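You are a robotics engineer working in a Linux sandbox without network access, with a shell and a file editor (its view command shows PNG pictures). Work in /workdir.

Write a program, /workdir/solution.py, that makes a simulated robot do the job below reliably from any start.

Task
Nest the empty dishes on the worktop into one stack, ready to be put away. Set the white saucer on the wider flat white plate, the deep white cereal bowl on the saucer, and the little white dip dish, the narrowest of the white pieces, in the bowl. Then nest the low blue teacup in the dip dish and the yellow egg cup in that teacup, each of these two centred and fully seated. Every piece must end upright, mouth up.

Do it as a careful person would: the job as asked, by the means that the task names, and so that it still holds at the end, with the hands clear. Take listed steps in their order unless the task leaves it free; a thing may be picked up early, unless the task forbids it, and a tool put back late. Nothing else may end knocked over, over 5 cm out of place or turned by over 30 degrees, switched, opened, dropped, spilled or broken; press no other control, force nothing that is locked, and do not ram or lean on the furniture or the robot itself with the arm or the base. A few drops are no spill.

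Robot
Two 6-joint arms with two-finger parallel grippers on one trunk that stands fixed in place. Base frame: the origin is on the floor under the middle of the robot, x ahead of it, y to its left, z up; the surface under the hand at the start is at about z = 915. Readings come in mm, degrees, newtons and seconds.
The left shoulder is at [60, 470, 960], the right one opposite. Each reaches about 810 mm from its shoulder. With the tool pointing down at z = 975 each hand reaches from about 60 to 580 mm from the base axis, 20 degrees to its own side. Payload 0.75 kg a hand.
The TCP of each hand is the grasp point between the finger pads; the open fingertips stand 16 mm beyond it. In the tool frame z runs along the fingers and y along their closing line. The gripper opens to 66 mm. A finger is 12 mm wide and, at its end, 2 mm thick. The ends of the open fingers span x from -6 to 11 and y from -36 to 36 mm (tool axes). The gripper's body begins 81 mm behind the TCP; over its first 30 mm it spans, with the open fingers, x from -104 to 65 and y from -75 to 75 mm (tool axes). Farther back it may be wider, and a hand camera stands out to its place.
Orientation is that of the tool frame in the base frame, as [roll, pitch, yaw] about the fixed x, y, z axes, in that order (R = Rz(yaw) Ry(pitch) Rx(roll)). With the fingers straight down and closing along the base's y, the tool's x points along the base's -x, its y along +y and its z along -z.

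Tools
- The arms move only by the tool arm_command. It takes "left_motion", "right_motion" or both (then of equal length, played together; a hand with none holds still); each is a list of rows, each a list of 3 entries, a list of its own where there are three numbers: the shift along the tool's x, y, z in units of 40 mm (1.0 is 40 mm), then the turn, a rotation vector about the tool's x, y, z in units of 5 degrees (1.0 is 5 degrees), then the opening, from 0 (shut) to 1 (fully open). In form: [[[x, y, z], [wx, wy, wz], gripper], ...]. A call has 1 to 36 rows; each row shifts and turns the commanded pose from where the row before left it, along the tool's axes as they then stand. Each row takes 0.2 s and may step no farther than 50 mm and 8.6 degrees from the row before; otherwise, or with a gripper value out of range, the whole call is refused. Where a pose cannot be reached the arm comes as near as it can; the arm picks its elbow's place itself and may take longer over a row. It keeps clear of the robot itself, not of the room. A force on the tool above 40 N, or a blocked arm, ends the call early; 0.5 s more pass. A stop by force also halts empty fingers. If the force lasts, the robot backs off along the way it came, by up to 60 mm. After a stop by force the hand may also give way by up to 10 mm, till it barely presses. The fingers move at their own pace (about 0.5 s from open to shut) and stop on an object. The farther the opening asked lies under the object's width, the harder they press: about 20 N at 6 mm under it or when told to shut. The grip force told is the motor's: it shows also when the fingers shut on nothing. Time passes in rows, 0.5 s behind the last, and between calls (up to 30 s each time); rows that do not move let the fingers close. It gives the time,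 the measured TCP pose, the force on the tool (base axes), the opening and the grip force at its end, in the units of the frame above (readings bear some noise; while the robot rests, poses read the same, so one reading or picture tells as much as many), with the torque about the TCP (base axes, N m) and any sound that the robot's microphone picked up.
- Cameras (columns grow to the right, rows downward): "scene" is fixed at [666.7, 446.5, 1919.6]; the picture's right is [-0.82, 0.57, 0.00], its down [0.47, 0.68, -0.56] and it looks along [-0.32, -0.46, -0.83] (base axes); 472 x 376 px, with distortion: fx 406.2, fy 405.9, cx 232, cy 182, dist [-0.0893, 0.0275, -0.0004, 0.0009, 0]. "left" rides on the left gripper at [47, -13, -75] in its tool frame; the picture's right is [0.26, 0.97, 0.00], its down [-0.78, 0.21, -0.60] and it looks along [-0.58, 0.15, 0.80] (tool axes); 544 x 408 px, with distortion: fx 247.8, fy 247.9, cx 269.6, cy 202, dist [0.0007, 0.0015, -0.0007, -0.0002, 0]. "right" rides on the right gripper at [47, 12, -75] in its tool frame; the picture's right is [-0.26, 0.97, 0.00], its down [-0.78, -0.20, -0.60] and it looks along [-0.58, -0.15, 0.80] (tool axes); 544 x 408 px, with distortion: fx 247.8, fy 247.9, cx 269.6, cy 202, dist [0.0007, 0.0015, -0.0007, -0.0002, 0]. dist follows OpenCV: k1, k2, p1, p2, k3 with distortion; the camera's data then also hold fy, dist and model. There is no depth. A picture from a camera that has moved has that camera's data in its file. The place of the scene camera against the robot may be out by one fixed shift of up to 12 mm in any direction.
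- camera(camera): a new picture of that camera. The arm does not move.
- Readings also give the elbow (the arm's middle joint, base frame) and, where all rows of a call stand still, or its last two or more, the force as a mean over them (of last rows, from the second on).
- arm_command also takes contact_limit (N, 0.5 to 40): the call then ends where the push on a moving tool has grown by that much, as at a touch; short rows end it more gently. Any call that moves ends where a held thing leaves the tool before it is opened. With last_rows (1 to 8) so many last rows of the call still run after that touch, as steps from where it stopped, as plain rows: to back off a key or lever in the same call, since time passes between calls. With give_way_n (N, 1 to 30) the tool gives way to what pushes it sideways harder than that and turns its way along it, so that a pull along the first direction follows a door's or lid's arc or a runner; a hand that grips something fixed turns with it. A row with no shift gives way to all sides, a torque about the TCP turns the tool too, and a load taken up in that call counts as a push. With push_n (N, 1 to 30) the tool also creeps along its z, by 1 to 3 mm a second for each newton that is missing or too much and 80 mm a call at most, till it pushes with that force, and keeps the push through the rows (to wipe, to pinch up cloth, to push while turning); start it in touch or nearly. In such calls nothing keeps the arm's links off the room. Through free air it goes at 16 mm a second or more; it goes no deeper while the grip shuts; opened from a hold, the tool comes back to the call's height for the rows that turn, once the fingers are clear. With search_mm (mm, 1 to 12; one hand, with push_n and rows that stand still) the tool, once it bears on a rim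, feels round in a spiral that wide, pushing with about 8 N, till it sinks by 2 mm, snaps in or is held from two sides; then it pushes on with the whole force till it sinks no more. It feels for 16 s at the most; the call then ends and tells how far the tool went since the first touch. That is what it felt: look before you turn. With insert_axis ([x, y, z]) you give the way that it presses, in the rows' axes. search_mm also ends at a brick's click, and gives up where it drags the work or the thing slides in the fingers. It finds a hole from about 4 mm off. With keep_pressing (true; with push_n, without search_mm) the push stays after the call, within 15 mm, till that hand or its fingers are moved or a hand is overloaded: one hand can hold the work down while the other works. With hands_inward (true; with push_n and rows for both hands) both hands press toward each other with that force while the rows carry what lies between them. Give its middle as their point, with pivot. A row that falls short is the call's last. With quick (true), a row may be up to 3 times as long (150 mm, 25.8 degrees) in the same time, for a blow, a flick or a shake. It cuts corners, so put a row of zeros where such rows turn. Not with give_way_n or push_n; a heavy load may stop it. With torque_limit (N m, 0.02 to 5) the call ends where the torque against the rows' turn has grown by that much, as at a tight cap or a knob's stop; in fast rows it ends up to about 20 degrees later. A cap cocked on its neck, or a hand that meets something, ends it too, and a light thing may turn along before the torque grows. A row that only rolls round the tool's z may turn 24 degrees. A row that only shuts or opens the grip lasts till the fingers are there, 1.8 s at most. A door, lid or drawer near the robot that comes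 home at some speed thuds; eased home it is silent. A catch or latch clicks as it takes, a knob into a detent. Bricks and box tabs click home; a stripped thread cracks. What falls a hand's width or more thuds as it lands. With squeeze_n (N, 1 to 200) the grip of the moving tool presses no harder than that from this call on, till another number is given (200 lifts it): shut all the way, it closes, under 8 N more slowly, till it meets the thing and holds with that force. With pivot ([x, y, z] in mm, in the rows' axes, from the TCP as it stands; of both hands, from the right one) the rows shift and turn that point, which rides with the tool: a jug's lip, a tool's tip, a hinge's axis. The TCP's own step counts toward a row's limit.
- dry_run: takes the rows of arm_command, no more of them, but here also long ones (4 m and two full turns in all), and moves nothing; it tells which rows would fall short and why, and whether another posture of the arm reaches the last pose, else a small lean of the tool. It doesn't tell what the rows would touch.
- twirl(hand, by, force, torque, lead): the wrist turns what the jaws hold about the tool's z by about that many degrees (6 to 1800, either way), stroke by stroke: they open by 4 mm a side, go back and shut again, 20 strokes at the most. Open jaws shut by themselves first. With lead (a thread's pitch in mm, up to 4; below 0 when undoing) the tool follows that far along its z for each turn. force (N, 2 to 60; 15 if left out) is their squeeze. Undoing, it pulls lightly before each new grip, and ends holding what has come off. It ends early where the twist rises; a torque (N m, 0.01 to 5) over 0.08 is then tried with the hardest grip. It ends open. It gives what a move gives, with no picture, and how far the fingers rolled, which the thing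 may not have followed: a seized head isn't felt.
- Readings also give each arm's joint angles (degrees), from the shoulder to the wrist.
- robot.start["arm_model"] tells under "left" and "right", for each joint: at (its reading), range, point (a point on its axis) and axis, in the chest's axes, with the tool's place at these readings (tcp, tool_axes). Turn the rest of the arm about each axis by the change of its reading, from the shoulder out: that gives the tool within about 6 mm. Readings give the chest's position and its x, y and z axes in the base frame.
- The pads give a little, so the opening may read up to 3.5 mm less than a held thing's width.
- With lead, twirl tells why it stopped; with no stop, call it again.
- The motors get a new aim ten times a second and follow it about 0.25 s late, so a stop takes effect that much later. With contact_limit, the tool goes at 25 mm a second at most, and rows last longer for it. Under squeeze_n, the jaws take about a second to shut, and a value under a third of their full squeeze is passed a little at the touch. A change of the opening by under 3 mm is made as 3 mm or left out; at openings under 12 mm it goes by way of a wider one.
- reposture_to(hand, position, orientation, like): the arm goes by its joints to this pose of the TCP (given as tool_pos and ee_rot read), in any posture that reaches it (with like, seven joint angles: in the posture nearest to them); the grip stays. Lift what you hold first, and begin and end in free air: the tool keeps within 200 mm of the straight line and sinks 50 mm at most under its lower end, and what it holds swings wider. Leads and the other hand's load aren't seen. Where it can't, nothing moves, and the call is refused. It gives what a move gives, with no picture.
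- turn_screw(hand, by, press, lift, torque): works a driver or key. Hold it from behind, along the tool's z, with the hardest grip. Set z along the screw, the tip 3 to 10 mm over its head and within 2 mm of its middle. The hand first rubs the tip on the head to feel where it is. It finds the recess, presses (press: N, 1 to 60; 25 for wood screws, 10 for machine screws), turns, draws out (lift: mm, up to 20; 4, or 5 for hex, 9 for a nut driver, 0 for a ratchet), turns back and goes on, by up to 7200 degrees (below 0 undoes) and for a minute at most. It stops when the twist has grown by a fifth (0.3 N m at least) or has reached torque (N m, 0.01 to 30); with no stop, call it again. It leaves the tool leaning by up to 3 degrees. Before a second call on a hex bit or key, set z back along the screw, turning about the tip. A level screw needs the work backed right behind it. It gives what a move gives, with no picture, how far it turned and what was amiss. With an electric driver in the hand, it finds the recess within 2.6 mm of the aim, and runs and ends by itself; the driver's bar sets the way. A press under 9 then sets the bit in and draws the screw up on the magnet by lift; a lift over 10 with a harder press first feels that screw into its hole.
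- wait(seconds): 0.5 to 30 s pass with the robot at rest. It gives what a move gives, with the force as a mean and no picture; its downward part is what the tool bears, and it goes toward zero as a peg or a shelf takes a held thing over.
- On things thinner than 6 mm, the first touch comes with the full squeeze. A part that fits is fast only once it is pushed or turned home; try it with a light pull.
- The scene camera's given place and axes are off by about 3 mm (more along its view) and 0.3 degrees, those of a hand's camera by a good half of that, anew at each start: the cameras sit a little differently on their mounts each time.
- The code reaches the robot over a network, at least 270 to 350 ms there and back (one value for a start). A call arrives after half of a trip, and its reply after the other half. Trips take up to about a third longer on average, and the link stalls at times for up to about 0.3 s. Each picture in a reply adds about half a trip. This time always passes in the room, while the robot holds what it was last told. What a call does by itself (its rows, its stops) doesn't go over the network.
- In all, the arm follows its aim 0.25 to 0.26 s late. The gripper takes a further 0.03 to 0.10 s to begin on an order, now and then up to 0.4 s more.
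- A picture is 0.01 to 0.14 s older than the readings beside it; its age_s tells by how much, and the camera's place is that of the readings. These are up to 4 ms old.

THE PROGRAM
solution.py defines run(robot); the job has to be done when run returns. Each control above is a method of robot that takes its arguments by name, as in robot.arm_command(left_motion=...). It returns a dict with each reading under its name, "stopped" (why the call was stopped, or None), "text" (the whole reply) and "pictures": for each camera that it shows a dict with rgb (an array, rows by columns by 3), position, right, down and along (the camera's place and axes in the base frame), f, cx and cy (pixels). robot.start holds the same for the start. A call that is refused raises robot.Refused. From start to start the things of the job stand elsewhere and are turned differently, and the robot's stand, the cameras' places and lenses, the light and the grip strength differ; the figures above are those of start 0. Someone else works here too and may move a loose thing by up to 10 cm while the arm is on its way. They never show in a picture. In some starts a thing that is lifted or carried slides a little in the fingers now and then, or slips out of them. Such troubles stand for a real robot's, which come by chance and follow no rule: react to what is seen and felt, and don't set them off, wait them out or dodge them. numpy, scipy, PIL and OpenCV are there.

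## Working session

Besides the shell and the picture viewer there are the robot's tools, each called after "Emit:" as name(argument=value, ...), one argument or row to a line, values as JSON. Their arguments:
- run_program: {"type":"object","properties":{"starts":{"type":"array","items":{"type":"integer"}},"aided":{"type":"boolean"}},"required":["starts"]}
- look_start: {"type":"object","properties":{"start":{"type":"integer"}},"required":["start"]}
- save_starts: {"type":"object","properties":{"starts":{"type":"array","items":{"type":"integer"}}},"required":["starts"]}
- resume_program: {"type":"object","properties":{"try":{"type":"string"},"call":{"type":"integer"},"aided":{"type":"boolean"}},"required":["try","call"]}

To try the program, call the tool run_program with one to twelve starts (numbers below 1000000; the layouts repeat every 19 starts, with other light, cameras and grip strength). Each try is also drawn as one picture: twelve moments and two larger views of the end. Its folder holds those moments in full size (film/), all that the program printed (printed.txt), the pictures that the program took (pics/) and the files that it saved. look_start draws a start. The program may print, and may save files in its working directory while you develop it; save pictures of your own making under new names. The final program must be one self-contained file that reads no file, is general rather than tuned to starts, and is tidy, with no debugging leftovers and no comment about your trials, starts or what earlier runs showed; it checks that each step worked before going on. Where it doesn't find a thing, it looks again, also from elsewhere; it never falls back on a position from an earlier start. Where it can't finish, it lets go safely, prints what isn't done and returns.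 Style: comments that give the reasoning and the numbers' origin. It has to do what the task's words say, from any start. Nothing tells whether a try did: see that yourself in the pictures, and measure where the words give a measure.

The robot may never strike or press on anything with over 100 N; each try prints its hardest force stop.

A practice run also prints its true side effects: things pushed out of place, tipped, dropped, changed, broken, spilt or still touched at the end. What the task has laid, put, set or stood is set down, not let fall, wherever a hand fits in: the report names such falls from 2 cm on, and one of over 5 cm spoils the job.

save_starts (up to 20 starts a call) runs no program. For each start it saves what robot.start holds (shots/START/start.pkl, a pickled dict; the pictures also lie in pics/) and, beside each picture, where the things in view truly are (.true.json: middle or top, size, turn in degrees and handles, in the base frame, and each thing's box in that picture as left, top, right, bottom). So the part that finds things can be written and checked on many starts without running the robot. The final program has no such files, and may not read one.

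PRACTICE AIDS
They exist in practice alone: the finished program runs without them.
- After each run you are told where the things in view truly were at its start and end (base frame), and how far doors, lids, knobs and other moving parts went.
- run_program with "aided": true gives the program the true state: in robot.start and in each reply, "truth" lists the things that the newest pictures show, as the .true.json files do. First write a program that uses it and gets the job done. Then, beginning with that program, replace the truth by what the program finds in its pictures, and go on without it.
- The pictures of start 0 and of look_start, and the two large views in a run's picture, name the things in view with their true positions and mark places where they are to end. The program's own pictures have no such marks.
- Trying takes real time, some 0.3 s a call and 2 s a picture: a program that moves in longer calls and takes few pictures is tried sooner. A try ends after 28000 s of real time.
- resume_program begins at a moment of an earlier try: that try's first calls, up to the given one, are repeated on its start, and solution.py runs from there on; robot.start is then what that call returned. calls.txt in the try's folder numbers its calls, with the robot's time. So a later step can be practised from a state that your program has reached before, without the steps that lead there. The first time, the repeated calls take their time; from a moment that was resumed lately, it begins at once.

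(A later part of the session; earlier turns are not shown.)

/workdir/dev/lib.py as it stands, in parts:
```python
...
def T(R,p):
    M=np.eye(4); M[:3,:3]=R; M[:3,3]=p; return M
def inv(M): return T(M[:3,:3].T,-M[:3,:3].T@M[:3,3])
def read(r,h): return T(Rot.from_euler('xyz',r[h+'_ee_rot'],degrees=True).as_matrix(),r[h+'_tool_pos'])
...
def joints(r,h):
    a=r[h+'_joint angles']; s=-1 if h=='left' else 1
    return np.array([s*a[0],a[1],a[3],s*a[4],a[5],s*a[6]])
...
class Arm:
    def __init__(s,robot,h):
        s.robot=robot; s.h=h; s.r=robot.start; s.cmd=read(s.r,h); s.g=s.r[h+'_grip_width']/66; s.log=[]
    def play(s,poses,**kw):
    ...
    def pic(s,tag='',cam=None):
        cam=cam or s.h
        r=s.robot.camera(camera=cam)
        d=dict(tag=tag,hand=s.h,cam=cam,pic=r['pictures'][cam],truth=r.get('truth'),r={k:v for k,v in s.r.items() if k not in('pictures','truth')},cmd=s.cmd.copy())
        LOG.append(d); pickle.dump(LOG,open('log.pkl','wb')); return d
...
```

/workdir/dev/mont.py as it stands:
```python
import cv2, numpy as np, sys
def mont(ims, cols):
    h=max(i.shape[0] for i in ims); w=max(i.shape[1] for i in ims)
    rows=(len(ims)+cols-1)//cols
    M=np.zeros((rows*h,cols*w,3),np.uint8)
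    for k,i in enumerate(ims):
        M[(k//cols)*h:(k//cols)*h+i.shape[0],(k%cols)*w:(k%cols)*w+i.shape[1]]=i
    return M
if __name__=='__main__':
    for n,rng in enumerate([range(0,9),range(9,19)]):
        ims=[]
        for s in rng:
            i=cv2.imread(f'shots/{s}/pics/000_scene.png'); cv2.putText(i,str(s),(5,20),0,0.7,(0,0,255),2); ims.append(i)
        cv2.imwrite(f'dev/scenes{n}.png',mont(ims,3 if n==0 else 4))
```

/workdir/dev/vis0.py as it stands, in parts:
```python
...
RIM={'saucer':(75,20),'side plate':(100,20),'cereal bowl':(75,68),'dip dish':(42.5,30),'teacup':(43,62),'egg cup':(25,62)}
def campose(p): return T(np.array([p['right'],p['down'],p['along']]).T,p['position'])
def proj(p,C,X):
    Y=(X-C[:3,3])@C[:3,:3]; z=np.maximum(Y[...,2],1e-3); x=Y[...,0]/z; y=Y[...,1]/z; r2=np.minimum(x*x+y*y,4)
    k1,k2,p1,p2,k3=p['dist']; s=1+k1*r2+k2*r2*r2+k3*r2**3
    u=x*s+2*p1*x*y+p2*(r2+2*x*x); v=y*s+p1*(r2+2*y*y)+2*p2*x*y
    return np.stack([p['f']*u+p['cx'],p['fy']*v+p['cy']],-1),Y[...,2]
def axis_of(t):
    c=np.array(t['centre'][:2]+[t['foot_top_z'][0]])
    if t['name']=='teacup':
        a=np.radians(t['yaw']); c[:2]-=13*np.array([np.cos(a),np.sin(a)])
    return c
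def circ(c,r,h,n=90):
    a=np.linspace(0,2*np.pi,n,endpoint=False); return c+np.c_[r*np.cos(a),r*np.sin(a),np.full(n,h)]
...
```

```bash
cd /workdir; sed -i "s#s.g=s.r\[h+'_grip_width'\]/66#s.g=min(1,s.r[h+'_grip_width']/66)#" dev/lib.py; cat > dev/fit0.py <<'E'
import sys; sys.path.insert(0,'/workdir/dev')
from vis0 import *
from scipy.ndimage import map_coordinates, gaussian_filter1d, uniform_filter1d
class Im:
    def __init__(s,p):
        s.p=p; g=p['rgb'].astype('f4').mean(2); s.g=g
        s.lev=np.percentile(g,70)
        s.l=np.log(cv2.GaussianBlur(g,(0,0),.7)+5)
        dark=(cv2.GaussianBlur(g,(0,0),1.5)<.48*s.lev).astype('u1'); dark=cv2.morphologyEx(dark,cv2.MORPH_OPEN,np.ones((5,5),'u1'))
        s.bad=cv2.dilate(dark,np.ones((7,7),'u1')); s.bad[:3]=s.bad[-3:]=1; s.bad[:,:3]=s.bad[:,-3:]=1
def samp(a,uv,border=0):
    return cv2.remap(a,uv[...,0].astype('f4'),uv[...,1].astype('f4'),cv2.INTER_LINEAR,borderMode=cv2.BORDER_REPLICATE)
def rimpts(c,n,N=120):
    r,h=RIM[n]; return circ(c,r-1.3,h-1,N)
def strip(im,C,X,w,step=.5):
    uv,z=proj(im.p,C,X); t=np.roll(uv,-1,0)-np.roll(uv,1,0); t/=np.linalg.norm(t,axis=1)[:,None]+1e-9
    nr=np.c_[t[:,1],-t[:,0]]
    if ((uv-uv.mean(0))*nr).sum()<0: nr=-nr
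    s=np.arange(-w,w+.01,step); P=uv[:,None]+s[None,:,None]*nr[:,None]
    S=sum(samp(im.l,P+k*t[:,None]) for k in(-1.5,0,1.5))/3
    ok=(samp(im.bad,P)==0)&(z>20)[:,None]
    return uv,nr,s,S,ok
def pert(M,x): return M@T(Rot.from_rotvec(np.radians(x[3:])).as_matrix(),x[:3])
def fitcam(im,M,Xc,curves,x0,sig):
    x=x0.copy()
    for w in [14,10,7,5,4,3,3,2.5,2.5]:
        rows=[];res=[];W=[];tot=0;cnt=0
        for X in curves:
            C=pert(M,x)@Xc
            uv,nr,s,S,ok=strip(im,C,X,w+4)
            R=-gaussian_filter1d(S,2.4,axis=1,order=2)*2.4**2; R=np.where(ok,R,0)[:,8:-8]; ss=s[8:-8]
            v=ok[:,len(s)//2]
            if v.sum()<10: continue
            Q=np.tanh(np.maximum(R,0)/.03)*np.exp(-.5*(ss/w*1.5)**2)
            k=Q.argmax(1); q=Q.max(1)*v; d=ss[k]
            J=np.stack([((proj(im.p,pert(M,x+e*.1)@Xc,X)[0]-uv)*nr).sum(1)/.1 for e in np.eye(6)],1)
            sp=np.minimum(np.linalg.norm(np.roll(uv,1,0)-uv,axis=1),5)/3
            rows.append(J[v]);res.append(d[v]);W.append((q*sp)[v]); tot+=(np.tanh(R[:,len(ss)//2]/.02)*sp)[v].sum(); cnt+=sp[v].sum()
        if not rows: return x,-1,0,np.eye(6)
        J=np.vstack(rows);d=np.concatenate(res);q=np.concatenate(W); dx=np.zeros(6)
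        for it in range(5):
            e=d-J@dx; ww=q/(1+(e/(w*.3))**2)/(w*.6)**2
            A=J.T@(J*ww[:,None])+np.diag(1/sig**2); dx=np.linalg.solve(A,J.T@(ww*d)-x/sig**2)
        x+=dx
    return x,tot/cnt,tot,np.linalg.inv(A)
if __name__=='__main__':
    out=[]
    for run in ['003_start0','005_start23','005_start31','005_start34','005_start36','005_start37']:
        L=pickle.load(open(f'runs/{run}/log.pkl','rb')); th={}
        for d in L:
            for t in d['truth']: th[t['name']]=t
        for d in L:
            if d['cam']=='scene': continue
            im=Im(d['pic']); M=read(d['r'],d['hand']); Xc=inv(M)@campose(d['pic'])
            curves=[rimpts(axis_of(th[n]),n) for n in RIM]
            best=max((fitcam(im,M,Xc,curves,np.array([dx,0,0,0,0,r],float),np.array([6,6,6,2,2,5.])) for r in(-5,-2.5,0,2.5,5) for dx in(-5,0,5)),key=lambda a:a[2])
            out.append((run,d['tag'],best[0],best[1],np.sqrt(np.diag(best[3]))))
            print(run[4:],d['tag'],joints(d['r'],d['hand']).round(),best[0],round(best[1],2),int(best[2]),np.sqrt(np.diag(best[3]))[[2,5]])
    pickle.dump(out,open('dev/fit0.pkl','wb'))
E
time python3 dev/fit0.py | sed 's/  */ /g; s/\. / /g'
```

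```text
start0 r1 [ 30 -12 86 0 107 0.] [ 0.3 0.5 2 1.9 -0.4 -3.6] 0.9 264 [0.3 0.1]
start0 r2 [ 26 2 81 -1 111 -4.] [ 0.2 -0.8 1.2 1.6 -0.3 -3.6] 0.87 216 [0.4 0.1]
start0 r3 [17 10 81 -0 99 -3.] [ 0.3 -0.2 2 1.9 -0.2 -3.7] 0.93 201 [0.4 0.1]
start0 r4 [17 10 93 0 78 0.] [ 1.7 0 1.1 1.8 -0.2 -4.3] 0.93 141 [0.5 0.2]
start0 r5 [ 17 -9 109 0 52 0.] [ 1.7 1.1 -1.3 1.1 -0.3 -4.9] 0.95 122 [0.8 0.4]
start0 r6 [20 18 80 1 48 -0.] [ 2 2.4 -1.9 0.3 0.2 -4.3] 0.99 49 [2.8 2.3]
start0 r7 [20 20 96 2 10 -2.] [ 2.1 -1.2 0.7 0.4 -1 -2.1] 0.89 37 [5 1.5]
start0 r8 [17 2 88 2 62 -4.] [ 0.8 -1.4 0.5 0.3 -0.1 -4.3] 0.98 79 [2.1 0.3]
start0 r9 [ -6 -25 111 1 94 -6.] [ 3.4 -1.8 0 2 -0.4 -3.3] 0.94 141 [1.1 0.3]
start0 r10 [ 53 2 85 0 103 3.] [-1.4 0.6 2 1.8 -0.4 -3.5] 0.68 204 [0.7 0.1]
start0 r11 [52 2 83 -0 76 92.] [ 1.3 0.7 1 -0.2 -1.4 -4.3] 0.88 206 [0.3 0.1]
start0 r12 [ 52 2 83 -1 76 -87.] [-0.9 -6.8 0.2 -0.7 0.5 -3.4] 0.58 95 [0.3 0.1]
start0 l1 [-32 -1 84 0 107 -2.] [ 3.4 -6.5 -5.9 1.3 -0.9 -3.6] 0.8 118 [2.3 0.4]
start0 l2 [-30 1 99 0 80 -1.] [ 1.6 -3.7 -5.4 1.5 -0.8 -4.1] 0.72 99 [1.2 0.2]
start0 l3 [-31 -22 144 3 14 -3.] [-1.2 5 -2.5 -1.3 0.3 -0.2] 0.66 64 [3.5 1.6]
start0 l4 [-31 -22 144 3 13 87.] [-1.6 4.7 5.8 0.7 -2.4 -4.4] 0.58 151 [0.7 0.2]
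start0 l5 [-31 -30 130 1 36 -1.] [-0.3 -1.4 -6.4 0.2 -1.3 -3.9] 0.54 75 [0.7 0.2]
start0 l6 [-42 22 65 0 84 2.] [-1.1 -2.1 -1.3 0.2 -0.6 -4.1] 0.63 113 [0.5 0.1]
start0 l7 [-42 5 116 -12 12 14.] [ 1.1 -2.5 -6 -0.7 -1.8 -4.2] 0.6 103 [0.6 0.2]
start0 l8 [-47 5 81 -1 66 4.] [ 2.3 -0.2 -6.1 1.2 -1.9 -3.5] 0.68 136 [0.4 0.1]
start0 l9 [-55 -2 90 -5 44 7.] [-3.7 -0.8 -7.4 0.5 -1.1 -4.3] 0.77 174 [0.7 0.2]
start0 l10 [-55 -2 90 -5 44 7.] [-3.3 -0.3 -7.7 0.6 -1.1 -4.2] 0.74 173 [0.7 0.2]
start0 r13 [ 52 2 83 -1 76 -88.] [-2.7 -4.9 1.1 -0.4 1.2 -4 ] 0.63 115 [0.3 0.1]
start23 lsau0 [-28 -11 109 -1 82 -21.] [-1 -1.4 -0.2 1.2 -0.3 -3.9] 0.67 142 [1.2 0.1]
start23 lsau1 [-30 -10 74 -1 117 -8.] [-2.9 -5.2 -4.3 0.9 -0.5 -3.6] 0.62 100 [2.4 0.2]
start23 lsid0 [-51 29 47 -0 101 10.] [-4.2 1.3 -2 1.1 -1.3 -3.7] 0.69 172 [0.8 0.1]
start23 lsid1 [-50 11 62 -0 101 6.] [-1.9 1.3 2.6 1.1 -1.7 -3.2] 0.6 179 [0.7 0.1]
start23 ltea0 [-22 26 43 -0 102 -11.] [-0.2 -1.7 -3.4 0.8 -1.2 -3.7] 0.95 103 [1.5 0.2]
start23 ltea1 [-18 5 70 -0 103 15.] [-4 0.8 -2.4 1 -1.1 -3 ] 0.81 153 [0.8 0.2]
start23 rsid0 [57 33 50 -0 92 15.] [ 5.1 9.1 4.4 1.1 -2.2 -2.1] 0.39 87 [1 0.2]
start23 rsid1 [ 49 14 60 1 87 -15.] [ 0.8 7 -2.7 -1.4 -2 -6 ] 0.43 106 [1.5 0.3]
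start23 rcer0 [ 26 -28 117 -0 81 -5.] [ 1.1 9.5 -1.8 -4 -2 -0.6] 0.87 152 [1.3 0.2]
start23 rcer1 [ 36 -24 98 -1 100 23.] [ 5 8.3 -2.5 -4.9 0.6 -2.4] 0.85 120 [2.2 0.2]
start23 rdip0 [20 34 40 1 96 8.] [ 1 4.7 -3.4 -2.2 -0.5 -3.7] 0.92 70 [2.5 2.8]
start23 rdip1 [ 16 19 50 2 91 -15.] [ 0.7 1.1 -3.1 -3.8 -2.6 -1.6] 0.91 102 [2.2 0.1]
start23 regg0 [ 28 36 45 1 72 -13.] [ 0.9 -1.1 -5 -3.5 -1.9 0.2] 0.81 162 [0.2 0.1]
start23 regg1 [34 26 46 -1 87 6.] [ 0 3.4 -3.2 -4 -0.5 -1 ] 0.74 133 [0.5 0.1]
start31 lsau0 [-29 8 81 1 77 12.] [ 0.7 -4.6 -4.7 2.7 -0.7 -3.8] 0.76 153 [0.9 0.3]
start31 lsau1 [-32 -1 89 1 88 1.] [ 4.8 -6.1 -1.6 3.1 -0.9 -2.4] 0.64 103 [2 0.3]
start31 lsid0 [-54 47 40 2 61 7.] [ 1.1 0.4 -4.4 1.8 -1 -5.6] 0.66 133 [0.5 0.5]
start31 lsid1 [-54 27 58 2 63 -9.] [ 2.7 -0.2 -4.6 2.3 -0.4 -4.4] 0.78 211 [0.4 0.1]
start31 ltea0 [-43 37 41 2 86 -6.] [ 4.3 0.6 -2 3.4 -0.7 -2.4] 0.76 188 [0.4 0.1]
start31 ltea1 [-41 16 52 2 92 -3.] [ 4.8 -5.3 -2 2.7 -0.8 -1.8] 0.74 203 [0.5 0.1]
start31 rsid0 [ 36 31 55 0 94 -10.] [ 0.2 1.6 0.3 1 -1.8 -2.8] 0.67 168 [0.6 0.1]
start31 rsid1 [40 19 58 -0 96 5.] [-0 1.4 -2.8 0.1 -1.5 -3 ] 0.68 216 [0.7 0.1]
start31 rcer0 [28 -8 97 -0 90 15.] [ 1.9 1.2 -0.6 0 -2.2 -2.6] 0.73 201 [0.7 0.1]
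start31 rcer1 [ 27 -13 72 0 119 10.] [ 1.1 -1.1 -4 -0.3 -1.8 -2.4] 0.83 186 [1.7 0.1]
start31 rdip0 [ 11 36 42 1 89 -15.] [ 1.7 1.3 3 -0.4 1.2 -3.4] 0.19 29 [1.5 0.4]
start31 rdip1 [15 18 53 0 96 -6.] [-1.2 -3.4 -2.7 0.2 -1.5 -2.9] 0.94 142 [1.2 0.2]
start31 regg0 [22 26 57 -0 60 0.] [-1.5 0.2 -4 0.4 -1.4 -3 ] 0.92 86 [0.9 0.2]
start31 regg1 [24 26 44 -0 96 2.] [-2.7 -1.6 -4.2 -0.2 -0.9 -2.9] 0.86 163 [0.6 0.1]
start34 lsau0 [-27 -38 127 0 85 -23.] [ 0.1 0.1 -2.2 -1.3 -0.1 0.2] 0.69 132 [1.1 0.2]
start34 lsau1 [-26 -50 120 1 98 3.] [ 0.8 2 -5.1 -0.3 0.5 -0.1] 0.62 106 [1.7 0.3]
start34 lsid0 [-58 -0 93 1 74 9.] [ 0.3 0.6 -1.4 -0.9 0.4 0.1] 0.64 154 [1 0.2]
start34 lsid1 [-64 2 70 1 100 -10.] [ 0.5 -0.1 -0.6 -1 0.1 0 ] 0.63 161 [1.1 0.2]
start34 ltea0 [-22 7 70 -1 94 -0.] [ 2.1 -1.5 -3.8 -1.4 -0.1 -0.2] 0.95 125 [1 0.1]
start34 ltea1 [-22 12 48 -1 117 -4.] [ 4.4 -0.9 -2.2 -1 -0.9 -0.2] 0.88 149 [0.9 0.1]
start34 rsid0 [ 59 19 68 -1 79 -12.] [-1.3 5.5 -3.4 -1.2 -1.9 -0.6] 0.67 169 [0.6 0.1]
start34 rsid1 [ 69 24 50 -1 106 24.] [ 2.9 6.8 -3.3 -2 -0.8 -1.1] 0.53 100 [2 0.2]
start34 rcer0 [ 27 -24 102 -0 90 11.] [ 2.9 5.7 -4.8 -1.1 -1.3 -1.2] 0.95 201 [0.5 0.2]
start34 rcer1 [ 35 -40 106 -2 100 17.] [ 3.8 4.4 -2.1 -1.8 -1.2 -1.5] 0.9 168 [1.4 0.1]
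start34 rdip0 [39 35 40 -1 98 11.] [ 1.8 1.7 -1.9 -2.2 -1.2 -1.4] 0.96 162 [0.6 0.1]
start34 rdip1 [ 44 27 44 -2 102 18.] [ 0.3 1.4 -2.5 -2.4 -0.7 -1.3] 0.9 130 [1 0.1]
start34 regg0 [37 33 45 -2 73 18.] [ 0.4 2 -3.9 -1.4 -1 -0.7] 0.97 113 [0.7 0.3]
start34 regg1 [42 22 58 -3 79 16.] [ 1.4 1.7 -4.3 -2.2 -1.1 -0.7] 0.9 150 [0.6 0.1]
start36 lsau0 [-22 -38 129 -1 78 17.] [-2.9 -9.1 -3.5 2.3 -1.2 -1.4] 0.49 138 [1.1 0.2]
start36 lsau1 [-30 -26 99 -1 111 7.] [ 1.6 -9.7 -0.5 3.3 -1.5 0.6] 0.65 176 [1.7 0.1]
start36 lsid0 [-43 23 53 -0 97 -9.] [ 1.8 -2.8 -1.3 3.9 -0.7 0 ] 0.87 237 [0.4 0.1]
start36 lsid1 [-47 10 71 0 96 -5.] [ 2.4 -4.3 -1.9 4.1 -0.8 -0.1] 0.8 227 [0.7 0.1]
start36 ltea0 [-25 20 50 -1 113 -4.] [ 3.4 -5 -1.1 2.8 -1.2 0.9] 0.84 230 [0.6 0.1]
start36 ltea1 [-22 15 42 -0 118 -7.] [ 4.6 -3.6 -2.9 2.9 -1.3 1.3] 0.73 162 [1.2 0.1]
start36 rsid0 [57 43 40 -2 72 6.] [ 6.6 -3.9 -1.3 -2.4 1.4 1.3] 0.84 155 [0.4 0.4]
start36 rsid1 [54 30 48 0 78 -9.] [ 7.7 -2.1 -1.4 -3.7 0.4 0.3] 0.85 250 [0.6 0.1]
start36 rcer0 [ 43 15 57 -0 111 9.] [ 5.7 -1.5 -1.8 -4.2 1.8 -2.2] 0.95 270 [0.4 0.1]
start36 rcer1 [ 41 -22 94 -0 104 -13.] [ 6.3 4.3 -0 -4.4 -0.1 -1.8] 0.82 215 [1.4 0.1]
start36 rdip0 [41 32 53 -1 87 14.] [ 4.9 -3.4 -0.7 -3.6 2.2 -0.4] 0.94 176 [0.7 0.1]
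start36 rdip1 [ 42 19 49 -1 106 4.] [ 4.1 0.1 -1.5 -3.5 1.7 -2.1] 0.9 206 [0.6 0.1]
start36 regg0 [34 36 50 -0 55 -4.] [ 5.2 -4.7 1.3 -0.3 0.7 1.7] 0.96 86 [0.9 0.2]
start36 regg1 [33 23 57 0 68 -1.] [ 5.7 -4.8 -0.3 -3.5 0.6 0.9] 0.97 149 [1.1 0.1]
start37 lsau0 [ 44 -19 108 -1 96 10.] [-0.8 -8.5 -1.7 1.1 0.3 1 ] 0.78 110 [1.9 0.3]
start37 lsau1 [ 40 -13 78 -1 112 -15.] [ 3.5 -7.3 -2.6 1.4 0.6 1.5] 0.9 117 [1.7 0.2]
start37 lsid0 [-38 -32 128 4 73 -32.] [ 2.9 -1.8 -1.2 1.2 1.7 -0.4] 0.73 108 [1.4 0.4]
start37 lsid1 [-31 -27 100 -1 112 -16.] [ 1.4 -1.2 -1.9 2.6 1.2 1.2] 0.75 182 [0.7 0.1]
start37 lcer0 [-59 16 65 0 103 0.] [ 5.2 -1.6 -0.6 1.1 -1.1 0.7] 0.95 150 [0.6 0.1]
start37 lcer1 [-71 -16 93 3 92 -11.] [ 3.4 -0 -0.9 2.2 0.7 0.1] 0.94 153 [0.8 0.1]
start37 ldip0 [-44 34 51 1 90 -15.] [-0.8 2.2 0.2 2.2 0.6 -0.4] 0.78 80 [1.6 0.6]
start37 ldip1 [-44 22 53 0 104 -1.] [ 0.5 1.1 -2 2.5 0.5 0.6] 0.93 155 [0.3 0.1]
start37 ltea0 [ 20 26 42 -1 112 -8.] [ 2.6 -2.7 -0.4 1.5 -0.2 1.4] 0.84 107 [1.2 0.3]
start37 ltea1 [ 14 -0 77 0 98 -20.] [-1 -7.5 1.6 1.1 1.8 0.6] 0.86 123 [1.2 0.2]
start37 legg0 [-21 18 66 0 86 -2.] [ 1.1 -0.2 -0.5 2.4 0.1 -0.3] 0.97 76 [1.5 0.4]
start37 legg1 [-28 16 51 2 102 -13.] [-0.4 1.1 -2.2 2.2 1.3 0.5] 0.95 122 [0.8 0.1]
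start37 rsid1 [74 34 45 -4 62 15.] [ 0 -2.3 1 0.8 -0.3 -0.4] 0.74 153 [0.8 0.1]
start37 rcer0 [68 28 46 -1 99 12.] [-0 -3.5 -1.6 0.6 0.1 0.1] 0.75 202 [0.6 0.1]
start37 rcer1 [ 68 22 45 -1 114 -1.] [ 2.2 -3.4 -2.4 0.5 0.2 0 ] 0.75 222 [1 0.1]
real	0m59.506s
user	0m58.686s
sys	0m0.092s
```

```bash
cd /workdir; cat > dev/strips.py <<'E'
import sys; sys.path.insert(0,'/workdir/dev')
from fit0 import *
F={(a,b):x for a,b,x,_,_ in pickle.load(open('dev/fit0.pkl','rb'))}
cols=[]
for n,tags in [('saucer',['lsau0']),('side plate',['lsid0','rsid1']),('cereal bowl',['rcer0']),('dip dish',['rdip0','ldip0']),('teacup',['ltea0'])]:
  col=[]
  for run in ['005_start23','005_start31','005_start34','005_start36','005_start37']:
    L=pickle.load(open(f'runs/{run}/log.pkl','rb')); th={}
    for d in L:
        for t in d['truth']: th[t['name']]=t
    for d in L:
        if d['tag'] not in tags[:1+(n=='dip dish')]: continue
        im=Im(d['pic']); M=read(d['r'],d['hand']); Xc=inv(M)@campose(d['pic'])
        X=rimpts(axis_of(th[n]),n,300)
        x=fitcam(im,M,Xc,[X[::2]],F[run,d['tag']],np.array([6,6,6,2,2,5.]))[0]
        uv,nr,s,S,ok=strip(im,pert(M,x)@Xc,X,9,.25)
        S=S-np.median(S[:,30:43],axis=1)[:,None]; S=np.clip(128+S*600,0,255).astype('u1').T[::-1]
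        S=cv2.cvtColor(np.ascontiguousarray(S),cv2.COLOR_GRAY2BGR); S[36,::6]=(0,0,255); S[0]=(0,255,0); col.append(S)
  cols.append(np.vstack(col))
cv2.imwrite('dev/v.png',mont(cols,5))
E
python3 dev/strips.py
```

```text
(no output)
```

View /workdir/dev/v.png

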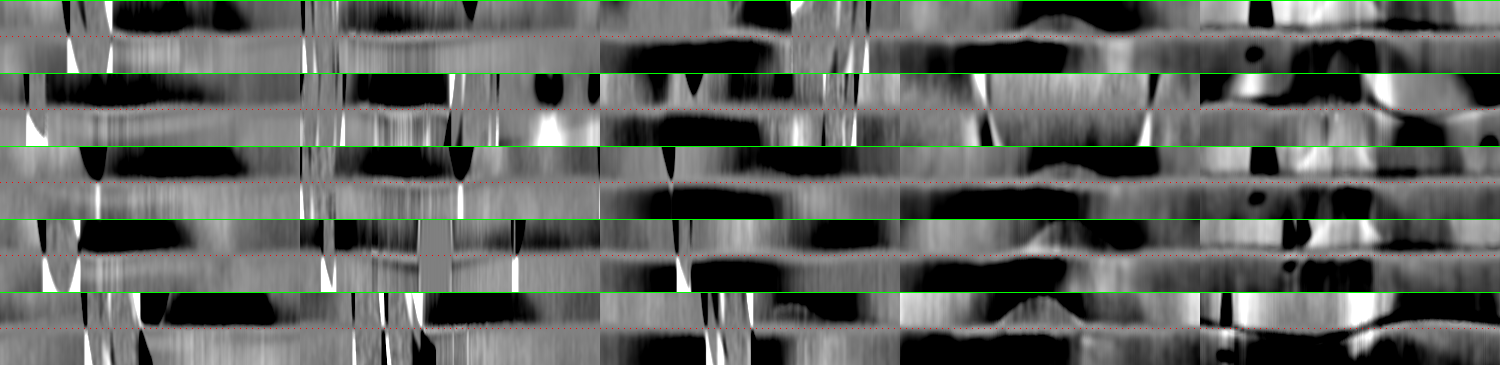

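```bash
cd /workdir; cat > dev/vision.py <<'E'
import numpy as np, cv2
from dataclasses import dataclass, field, replace
from scipy.spatial.transform import Rotation
from scipy.ndimage import gaussian_filter1d
UP=np.array([0,0,1.])
def unit(v): return v/(np.linalg.norm(v,axis=-1,keepdims=True)+1e-12)
def turn(vector): return Rotation.from_rotvec(np.radians(vector)).as_matrix()
def frame(R,p):
    M=np.eye(4); M[:3,:3]=R; M[:3,3]=p; return M
def inverse(M): return frame(M[:3,:3].T,-M[:3,:3].T@M[:3,3])
def apply(M,X): return X@M[:3,:3].T+M[:3,3]

@dataclass(frozen=True, eq=False)
class Shape:
    name: str
    colour: str
    wall: tuple      # outer (radius, height) pairs up to the rim
    lip: float       # thickness of the rim where its inner edge shows, else 0
    floor: float
    ring: tuple = ()  # a further circle that shows
    @property
    def radius(s): return max(r for r,z in s.wall)
    @property
    def height(s): return s.wall[-1][1]
PLATE=Shape('plate','white',((60,0),(85,10),(100,18.5),(99,20)),0,5)
SAUCER=Shape('saucer','white',((34,0),(45,4),(62,11.5),(75,18.5),(74,20)),0,5,(28.5,6))
BOWL=Shape('bowl','white',((34,0),(38,8),(53,20),(65,35),(72,51),(75,66.5),(74,68)),3.5,7,(26,7))
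DIP=Shape('dip dish','white',((24,0),(33,8),(40,18),(42.5,28.7),(41.5,30)),3,5)
TEACUP=Shape('teacup','blue',((22,0),(24,5),(34,18),(39.5,29),(41.5,40),(43,61),(42,62)),2.5,6)
EGGCUP=Shape('egg cup','yellow',((11,25),(19,29),(23,36),(24,45),(25,61),(24,62)),2.5,30,(21,3))
SHAPES=[PLATE,SAUCER,BOWL,DIP,TEACUP,EGGCUP]

@dataclass(frozen=True, eq=False)
class Dish:
    shape: Shape
    foot: np.ndarray
    axis: np.ndarray = field(default_factory=lambda: UP)
    doubt: tuple = (15,15,.3,.1,.1)
    match: float = 0
    seen: float = 0
    @property
    def pose(s):
        x=unit(np.cross([0,1,0],s.axis)); return frame(np.c_[x,np.cross(s.axis,x),s.axis],s.foot)
    @property
    def top(s): return s.foot+s.axis*s.shape.height
    def stepped(s,step):
        axis=turn([step[3],step[4],0])@s.axis
        return replace(s,axis=axis,foot=s.top+step[:3]-axis*s.shape.height)

def circle(r,z,n=96):
    a=np.linspace(0,2*np.pi,n,endpoint=False)
    return np.c_[r*np.cos(a),r*np.sin(a),np.full(n,z)]

BINS=16
class View:
    def __init__(s,picture):
        s.pic=picture
        s.pose=frame(np.array([picture['right'],picture['down'],picture['along']]).T,picture['position'])
        rgb=picture['rgb'].astype(np.float32); grey=rgb.mean(2)
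        s.h,s.w=grey.shape
        level=np.percentile(grey,80)
        white=np.median(rgb[(grey>.8*level)&(grey<245)],axis=0); rgb*=white.mean()/white
        blue=(rgb[...,2]-rgb[...,:2].mean(2))/level
        shade=cv2.GaussianBlur(np.maximum(grey,.5*level),(0,0),8)
        s.channels={'white':grey/shade*0+grey/level,'blue':np.maximum(blue,0),'yellow':np.maximum(-blue,0)}
        s.channels={k:v.astype(np.float32) for k,v in s.channels.items()}
        dark=(cv2.GaussianBlur(grey,(0,0),1.2)<.45*level)&(abs(cv2.GaussianBlur(blue,(0,0),1.5))<.05)
        dark=cv2.morphologyEx(dark.astype(np.uint8),cv2.MORPH_OPEN,np.ones((5,5),np.uint8))
        s.blind=cv2.dilate(dark,np.ones((7,7),np.uint8))
        s.blind[:3]=s.blind[-3:]=s.blind[:,:3]=s.blind[:,-3:]=1
        s.maps={}
    def project(s,X,pose=None):
        pose=s.pose if pose is None else pose
        Y=(X-pose[:3,3])@pose[:3,:3]; z=np.maximum(Y[...,2],1.); x=Y[...,0]/z; y=Y[...,1]/z
        r2=np.minimum(x*x+y*y,2.5); k1,k2,p1,p2,k3=s.pic['dist']; k=1+r2*(k1+r2*(k2+r2*k3))
        u=x*k+2*p1*x*y+p2*(r2+2*x*x); v=y*k+p1*(r2+2*y*y)+2*p2*x*y
        return np.clip(np.stack([s.pic['f']*u+s.pic['cx'],s.pic['fy']*v+s.pic['cy']],-1),-3000,3000)
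    def index(s,uv):
        return np.clip(np.rint(uv[...,1]),0,s.h-1).astype(int),np.clip(np.rint(uv[...,0]),0,s.w-1).astype(int)
    def edge_maps(s,colour):
        if colour not in s.maps:
            im=s.channels[colour]; im=cv2.GaussianBlur(im,(0,0),1.)-cv2.GaussianBlur(im,(0,0),4)
            gy,gx=np.gradient(im); out=[]
            for a in np.arange(BINS)*2*np.pi/BINS:
                c,sn=np.float32(np.cos(a)),np.float32(np.sin(a))
                e=np.tanh(np.maximum(-(gx*c+gy*sn)-abs(gy*c-gx*sn),0)/np.float32(EDGE[colour]))
                e=cv2.GaussianBlur(e,(0,0),1.2); e=(e-cv2.blur(e,(21,21)))*(1-s.blind)
                out.append(e)
            s.maps[colour]=np.array(out)
        return s.maps[colour]
EDGE={'white':.008,'blue':.02,'yellow':.03}

def outline(dish,eye):
    X=apply(dish.pose,np.vstack([circle(r,z) for r,z in dish.shape.wall]))
    w=unit(X.mean(0)-eye); u=unit(np.cross(w,[.6,.8,.01])); d=X-eye
    flat=np.c_[d@u,d@np.cross(w,u)]/np.maximum(d@w,1)[:,None]
    return X[cv2.convexHull(flat.astype(np.float32),returnPoints=False).ravel()]

def trace(view,pose,X,spacing):
    """even samples along a closed curve, with outward normals in the picture"""
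    X=np.vstack([X,X[:1]]); uv=view.project(X,pose)
    clipped=np.clip(uv,-30,[view.w+30,view.h+30])
    arc=np.r_[0,np.cumsum(np.linalg.norm(np.diff(clipped,axis=0),axis=1)+1e-6)]
    at=np.linspace(0,arc[-1],max(int(arc[-1]/spacing),16),endpoint=False)
    point=lambda t:np.stack([np.interp(t%arc[-1],arc,X[:,k]) for k in range(3)],1)
    t=unit(view.project(point(at+1.5),pose)-view.project(point(at-1.5),pose))
    sign=np.sign(np.sum(uv[:-1,0]*uv[1:,1]-uv[:-1,1]*uv[1:,0]))
    return point(at),sign*np.c_[t[:,1],-t[:,0]]

def edges(view,pose,dish,spacing=3,others=()):
    """points, normals (from the bright or coloured side to the other), weight of that sense and of the opposite one"""
    eye=pose[:3,3]; sh=dish.shape; white=sh.colour=='white'
    X,N=trace(view,pose,outline(dish,eye),spacing)
    parts=[(X,N,np.tile([1,.6 if white else 0],(len(X),1)))]
    local=apply(inverse(dish.pose),eye)
    def nearness(X): return unit(apply(inverse(dish.pose),X)[:,:2])@unit(local[:2])
    if sh.lip and local[2]>sh.height+8:
        X,N=trace(view,pose,apply(dish.pose,circle(sh.radius-sh.lip,sh.height-.5)),spacing)
        parts.append((X,-N,np.c_[np.where(nearness(X)>0,1,.4),np.zeros(len(X))]))
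    if sh.ring:
        X,N=trace(view,pose,apply(dish.pose,circle(*sh.ring)),spacing)
        keep=~under_rim(X,eye,dish) if white else (nearness(X)>-.1)&~behind(view,pose,X,dish)
        parts.append((X[keep],N[keep],np.tile([.5,.5] if white else [1,0],(keep.sum(),1))))
    X,N,W=(np.vstack(p) for p in zip(*parts))
    keep=np.ones(len(X),bool)
    for other in others:
        if SHAPES.index(other.shape)>SHAPES.index(sh): keep&=~(behind(view,pose,X,other)&~under_rim(apply(other.pose,[0,0,0])[None],eye,dish)[0]) if False else ~behind(view,pose,X,other)
        elif other.shape is not sh and np.linalg.norm((other.foot-dish.foot)[:2])<other.shape.radius: keep&=~under_rim(X,eye,other)
    return X[keep],N[keep],W[keep]

def behind(view,pose,X,dish):
    hull=view.project(outline(dish,pose[:3,3]),pose).astype(np.float32)
    return np.array([cv2.pointPolygonTest(hull,(float(u),float(v)),True)>-3 for u,v in view.project(X,pose)],bool)
def under_rim(X,eye,dish):
    P,e=apply(inverse(dish.pose),X),apply(inverse(dish.pose),eye); H=dish.shape.height
    cross=P+(e-P)*((H-P[:,2])/np.maximum(e[2]-P[:,2],1e-3))[:,None]
    return (P[:,2]<H)&(np.linalg.norm(cross[:,:2],axis=1)>dish.shape.radius-6)

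def scan(view,pose,dish,shifts,others=()):
    """edge evidence for the dish at each shift"""
    size=np.ptp(view.project(outline(dish,pose[:3,3]),pose),axis=0).max()
    X,N,W=edges(view,pose,dish,max(3,min(size,400)/14),others)
    if not len(X): return np.zeros(len(shifts))
    maps=view.edge_maps(dish.shape.colour)
    k=np.rint(np.arctan2(N[:,1],N[:,0])/(2*np.pi)*BINS).astype(int)
    v,u=view.index(view.project(X+shifts[:,None],pose))
    e=np.maximum(maps[k%BINS,v,u]*W[:,0],maps[(k+BINS//2)%BINS,v,u]*W[:,1])
    return e.sum(1)/W[:,0].sum()

def measure(view,pose,dish,reach,others):
    X,N,W=edges(view,pose,dish,3,others); uv=view.project(X,pose)
    free=view.blind[view.index(uv)]==0
    total=W[:,0].sum(); X,N,W,uv=X[free],N[free],W[free],uv[free]
    if not len(X): return X,N,np.zeros(0),np.zeros(0),W[:,0],0
    s=np.arange(-reach-6,reach+6.01,.5); P=uv[:,None]+s[:,None]*N[:,None]; along=np.c_[-N[:,1],N[:,0]][:,None]
    im=view.channels[dish.shape.colour]
    S=sum(cv2.remap(im,(P+k*along).astype(np.float32),None,cv2.INTER_LINEAR,borderMode=cv2.BORDER_REPLICATE) for k in(-2,-1,0,1,2))/5
    g=-2*(gaussian_filter1d(S,1.6,axis=1,order=1)-gaussian_filter1d(S,8,axis=1,order=1))
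    g=(g*(view.blind[view.index(P)]==0))[:,11:-11]; s=s[11:-11]
    a=abs(g); peak=(a[:,1:-1]>=a[:,:-2])&(a[:,1:-1]>a[:,2:])
    q=peak*np.tanh((a[:,1:-1]/EDGE[dish.shape.colour])**2*.6)*np.where(g[:,1:-1]>0,W[:,:1],W[:,1:])
    k=(q*np.exp(-(s[1:-1]/reach)**2)).argmax(1); i=np.arange(len(k))
    l,m,r=a[i,k],a[i,k+1],a[i,k+2]
    d=s[k+1]+.25*np.clip((r-l)/np.maximum(2*m-l-r,1e-9),-1,1)
    return X,N,d,q[i,k],W[:,0],W[:,0].sum()/total

def refine(view,pose,dishes,slack,pivot,reaches=(5,4,3,2.5,2,2,2),start=None,others=()):
    """fit camera and dishes together; slack: doubts of the camera (3 shifts, 3 turns about pivot, base axes)"""
    sigma=np.r_[slack,np.concatenate([d.doubt for d in dishes])]+1e-3
    x=np.zeros(len(sigma)) if start is None else start.copy()
    def state(x):
        R=turn(x[3:6])
        return frame(R,pivot+x[:3]-R@pivot)@pose,[d.stepped(x[6+5*i:11+5*i]) for i,d in enumerate(dishes)]
    for reach in reaches:
        C,now=state(x); rows=[]
        for i,dish in enumerate(now):
            X,N,d,q,w,seen=measure(view,C,dish,reach,now+list(others))
            uv=view.project(X,C)
            G=np.stack([((view.project(X+.1*e,C)-uv)*N).sum(1)*10 for e in np.eye(3)],1)
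            J=np.zeros((len(X),len(x)))
            J[:,:3]=-G; J[:,3:6]=-np.radians(np.cross(X-pivot-x[:3],G))
            J[:,6+5*i:9+5*i]=G; J[:,9+5*i:11+5*i]=np.radians(np.cross(X-dish.top,G))[:,:2]
            rows.append((J,d,q))
            now[i]=replace(dish,match=float((q*np.exp(-(d/1.2)**2)).sum()/max(w.sum(),10)),seen=seen)
        J,d,q=(np.concatenate(r) for r in zip(*rows)); step=np.zeros(len(x))
        for _ in range(4):
            w=q/(1+((d-J@step)/(.3*reach))**2)/(.8*reach)**2
            A=J.T@(J*w[:,None])+np.diag(sigma**-2.)
            step=np.linalg.solve(A,J.T@(w*d)-x/sigma**2)
        x=x+step
    C,final=state(x)
    return C,[replace(f,match=n.match,seen=n.seen) for f,n in zip(final,now)],x/sigma

def grid(*spans,step):
    return np.stack(np.meshgrid(*[np.arange(-int(s/t),int(s/t)+1)*t for s,t in zip(spans,np.broadcast_to(step,3))],indexing='ij'),-1).reshape(-1,3).astype(float)
def best_apart(points,score,count,apart):
    score=score.copy(); out=[]
    while len(out)<count and score.max()>0:
        out.append(points[score.argmax()]); score[np.linalg.norm(points-out[-1],axis=1)<apart]=0
    return out
def draw(view,pose,dishes,k=1):
    im=cv2.resize(view.pic['rgb'][:,:,::-1],None,fx=k,fy=k,interpolation=cv2.INTER_CUBIC)
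    for d in dishes:
        X,N,W=edges(view,pose,d,5,dishes)
        for u in view.project(X,pose): cv2.circle(im,tuple(np.rint((u+.5)*k-.5).astype(int)),0 if k==1 else 1,(0,0,255),-1)
    return im
E
cat > dev/tscene.py <<'E'
import sys,pickle,json,time; sys.path.insert(0,'/workdir/dev')
from vision import *
from vis0 import axis_of
from mont import mont
NAME={'plate':'side plate','bowl':'cereal bowl'}
def candidates(view,sh,table=915):
    P=[];S=[]
    cell=grid(40,40,0,step=4)
    for c in grid(340,760,0,step=84)+[520,80,table]:
        uv=view.project(c)
        if not(-20<uv[0]<view.w+20 and -20<uv[1]<view.h+20): continue
        P.append(c+cell); S.append(scan(view,view.pose,Dish(sh,c),cell))
    P=np.vstack(P);S=np.concatenate(S); out=[]
    for p in best_apart(P,S,5,30):
        d=refine(view,view.pose,[Dish(sh,p,doubt=(15,15,6,.3,.3))],np.zeros(6),p,(3,2,2,2))[1][0]
        out.append(d)
    return sorted(out,key=lambda d:-d.match*d.seen**.5)
if __name__=='__main__':
  for s in range(19):
    S=pickle.load(open(f'shots/{s}/start.pkl','rb')); th={t['name']:t for t in json.load(open(f'shots/{s}/pics/000_scene.true.json'))['things']}
    v=View(S['pictures']['scene']); t0=time.time(); line=f'{s:2d} '
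    for sh in SHAPES:
        c=candidates(v,sh); t=axis_of(th[NAME.get(sh.name,sh.name)])
        good=[d for d in c if np.linalg.norm((d.foot-t)[:2])<28]; bad=[d for d in c if d not in good]
        f=lambda d:f'{d.match*d.seen**.5:.2f}'
        line+=f"| {sh.name[:3]} {f(good[0]) if good else '----'}/{f(bad[0]) if bad else '-'} "+(f"{np.linalg.norm((good[0].foot-t)[:2]):.0f}" if good else '')
    print(line,round(time.time()-t0,1))
E
python3 dev/tscene.py
```

```text
 0 | pla 0.84/0.48 17| sau 0.69/0.48 11| bow 0.67/0.43 26| dip 0.69/0.59 24| tea 0.30/0.15 15| egg 0.33/0.11 22 2.8
 1 | pla 0.85/0.52 10| sau 0.93/0.49 7| bow 0.66/0.49 16| dip 0.71/0.52 15| tea 0.35/0.20 6| egg 0.27/0.15 16 2.9
 2 | pla 0.80/0.58 21| sau ----/0.73 | bow 0.63/0.53 17| dip 0.75/0.57 15| tea ----/0.25 | egg 0.49/0.16 24 3.1
 3 | pla 0.83/0.49 13| sau 0.93/0.58 10| bow 0.58/0.47 17| dip 0.62/0.65 23| tea 0.44/0.18 9| egg 0.54/0.33 15 2.9
 4 | pla 0.84/0.45 14| sau 0.86/0.52 9| bow 0.70/0.43 24| dip 0.68/0.58 23| tea 0.37/0.24 8| egg 0.52/0.34 18 2.9
 5 | pla 0.89/0.48 10| sau 0.78/0.63 16| bow 0.68/0.42 8| dip 0.61/0.67 12| tea 0.34/0.18 16| egg 0.51/0.25 12 3.1
 6 | pla 0.94/0.47 9| sau 0.86/0.58 7| bow 0.72/0.52 10| dip 0.72/0.61 13| tea 0.39/0.25 7| egg 0.53/0.40 11 2.8
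 7 | pla 0.91/0.53 5| sau 0.96/0.62 5| bow 0.71/0.52 4| dip 0.60/0.61 9| tea 0.33/0.24 6| egg 0.52/0.32 8 3.0
 8 | pla 0.79/0.50 5| sau 0.72/0.56 17| bow 0.58/0.48 4| dip 0.69/0.58 2| tea 0.29/0.28 12| egg 0.34/0.09 6 3.3
 9 | pla 0.82/0.50 9| sau 0.85/0.68 13| bow 0.69/0.52 7| dip 0.68/0.72 8| tea 0.37/0.13 13| egg 0.36/0.08 9 3.2
10 | pla 0.84/0.42 9| sau ----/0.55 | bow 0.63/0.33 13| dip 0.60/0.48 15| tea 0.41/0.19 7| egg 0.50/0.27 15 2.4
11 | pla 0.66/0.45 9| sau 0.77/0.55 7| bow 0.60/0.42 21| dip 0.64/0.48 15| tea 0.39/0.19 5| egg 0.19/0.22 17 2.5
12 | pla 0.96/0.50 5| sau 0.95/0.53 3| bow 0.72/0.55 4| dip 0.59/0.60 7| tea 0.43/0.23 4| egg 0.25/0.23 7 2.6
13 | pla 0.84/0.41 14| sau 0.78/0.51 9| bow 0.56/0.37 24| dip 0.71/0.48 22| tea 0.39/0.16 11| egg 0.49/0.32 17 2.3
14 | pla 0.83/0.43 12| sau 0.83/0.54 9| bow 0.64/0.53 20| dip 0.63/0.57 20| tea 0.33/0.18 9| egg 0.21/0.30 17 2.5
15 | pla 0.66/0.46 6| sau 0.96/0.62 4| bow 0.70/0.58 9| dip 0.45/0.62 25| tea 0.45/0.28 3| egg 0.51/0.23 5 3.0
16 | pla 0.83/0.51 9| sau 0.91/0.51 5| bow 0.62/0.51 14| dip 0.69/0.59 14| tea 0.32/0.19 4| egg 0.53/0.24 12 2.7
17 | pla 0.83/0.41 6| sau 0.76/0.47 3| bow 0.57/0.53 9| dip 0.64/0.65 8| tea 0.37/0.17 3| egg 0.50/0.29 9 2.7
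18 | pla 0.77/0.61 12| sau 0.89/0.59 14| bow 0.70/0.47 9| dip 0.50/0.57 16| tea 0.40/0.31 17| egg 0.56/0.28 14 3.0
```

```bash
cd /workdir; cat > dev/tcal.py <<'E'
import sys,pickle,json,time; sys.path.insert(0,'/workdir/dev')
from vision import *
import lib
from vis0 import axis_of
from mont import mont
NAME={'plate':'side plate','bowl':'cereal bowl'}
F={(a,b):x for a,b,x,_,_ in pickle.load(open('dev/fit0.pkl','rb'))}
def data():
  for run in ['003_start0','005_start23','005_start31','005_start34','005_start36','005_start37']:
    L=pickle.load(open(f'runs/{run}/log.pkl','rb')); th={}
    for d in L:
        for t in d['truth']: th[t['name']]=t
    for d in L:
        if d['cam']!='scene': yield run,d,{sh:axis_of(th[NAME.get(sh.name,sh.name)]) for sh in SHAPES}
if __name__=='__main__':
  res={};ims=[];poses={}
  for run,d,th in data():
    v=View(d['pic']); M=lib.read(d['r'],d['hand']); x=F[run,d['tag']]
    C=M@frame(turn(x[3:]),x[:3])@inverse(M)@v.pose
    ds=[Dish(sh,p,doubt=(.5,.5,.01,.01,.01)) for sh,p in th.items()]
    ds=[k for k in ds if apply(inverse(C),k.top)[2]>60 and (abs(v.project(k.top,C)-[272,204])<[330,260]).all()]
    if not ds: continue
    C,ds,_=refine(v,C,ds,[8,8,8,3,3,3],M[:3,3]); poses[run,d['tag']]=(C,[(k.shape.name,k.match,k.seen) for k in ds])
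    if run[-2:] in('36',) and d['tag'][-1]=='0' or d['tag'] in('r7','l7'): ims.append(draw(v,C,ds))
    if sum(k.seen>.4 and k.match>.3 for k in ds)<2: continue
    for k in ds:
        dist=np.linalg.norm(k.top-C[:3,3])
        if dist>330 or k.seen<.5: continue
        X,N,dd,q,w,_=measure(v,C,k,2.5,ds); P=apply(inverse(k.pose),X); e=apply(inverse(k.pose),C[:3,3])
        for p,a,b in zip(P,dd,q):
            key=(k.shape.name,round(p[2]/4)*4,round(np.hypot(*p[:2])/2)*2,'near' if p[:2]@e[:2]>0 else 'far')
            res.setdefault(key,[]).append((a*dist/248,b))
  pickle.dump(poses,open('dev/poses.pkl','wb'))
  for k in sorted(res):
    a=np.array(res[k]); g=a[a[:,1]>.3]
    if len(a)>60 and len(g): print(k,len(a),'frac %.2f med %.2f mad %.2f'%(len(g)/len(a),np.median(g[:,0]),np.median(abs(g[:,0]-np.median(g[:,0])))))
  cv2.imwrite('dev/v.png',mont(ims,3))
E
python3 dev/tcal.py
```

```text
('bowl', 8, 26, 'far') 252 frac 0.17 med 0.08 mad 0.85
('bowl', 8, 26, 'near') 231 frac 0.28 med 0.74 mad 1.73
('bowl', 36, 64, 'near') 96 frac 1.00 med -0.06 mad 0.21
('bowl', 52, 72, 'near') 246 frac 0.96 med -0.60 mad 0.60
('bowl', 68, 72, 'far') 619 frac 0.98 med 0.15 mad 0.26
('bowl', 68, 72, 'near') 724 frac 0.98 med -0.23 mad 0.29
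('bowl', 68, 74, 'far') 636 frac 1.00 med 0.07 mad 0.28
('bowl', 68, 74, 'near') 384 frac 0.99 med -0.33 mad 0.27
('dip dish', 16, 40, 'near') 329 frac 1.00 med -0.10 mad 0.26
('dip dish', 20, 40, 'near') 64 frac 1.00 med -0.08 mad 0.34
('dip dish', 28, 40, 'far') 551 frac 1.00 med 0.29 mad 0.34
('dip dish', 28, 40, 'near') 611 frac 1.00 med -0.09 mad 0.21
('dip dish', 28, 42, 'far') 281 frac 1.00 med 0.12 mad 0.23
('dip dish', 28, 42, 'near') 206 frac 1.00 med -0.21 mad 0.22
('dip dish', 32, 42, 'far') 303 frac 0.99 med 0.15 mad 0.34
('egg cup', 4, 20, 'near') 114 frac 0.90 med 1.11 mad 0.67
('egg cup', 28, 18, 'near') 74 frac 0.58 med -2.11 mad 0.53
('egg cup', 60, 22, 'far') 127 frac 0.01 med -0.15 mad 0.00
('egg cup', 60, 22, 'near') 133 frac 0.99 med 0.02 mad 0.14
('plate', 20, 98, 'far') 710 frac 0.99 med -0.12 mad 0.19
('plate', 20, 100, 'far') 189 frac 1.00 med 0.04 mad 0.18
('plate', 20, 100, 'near') 1278 frac 1.00 med -0.01 mad 0.14
('saucer', 8, 28, 'far') 219 frac 0.81 med 0.51 mad 0.35
('saucer', 8, 28, 'near') 227 frac 0.72 med 1.38 mad 0.33
('saucer', 20, 74, 'far') 628 frac 0.91 med 0.02 mad 0.13
('saucer', 20, 74, 'near') 640 frac 1.00 med -0.02 mad 0.09
('teacup', 28, 40, 'near') 113 frac 0.83 med -0.70 mad 0.56
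('teacup', 60, 40, 'far') 381 frac 0.03 med -0.83 mad 0.23
('teacup', 60, 40, 'near') 419 frac 0.99 med -0.25 mad 0.27
('teacup', 60, 42, 'far') 220 frac 0.13 med 1.33 mad 0.66
('teacup', 60, 42, 'near') 71 frac 0.86 med 1.28 mad 0.59
```

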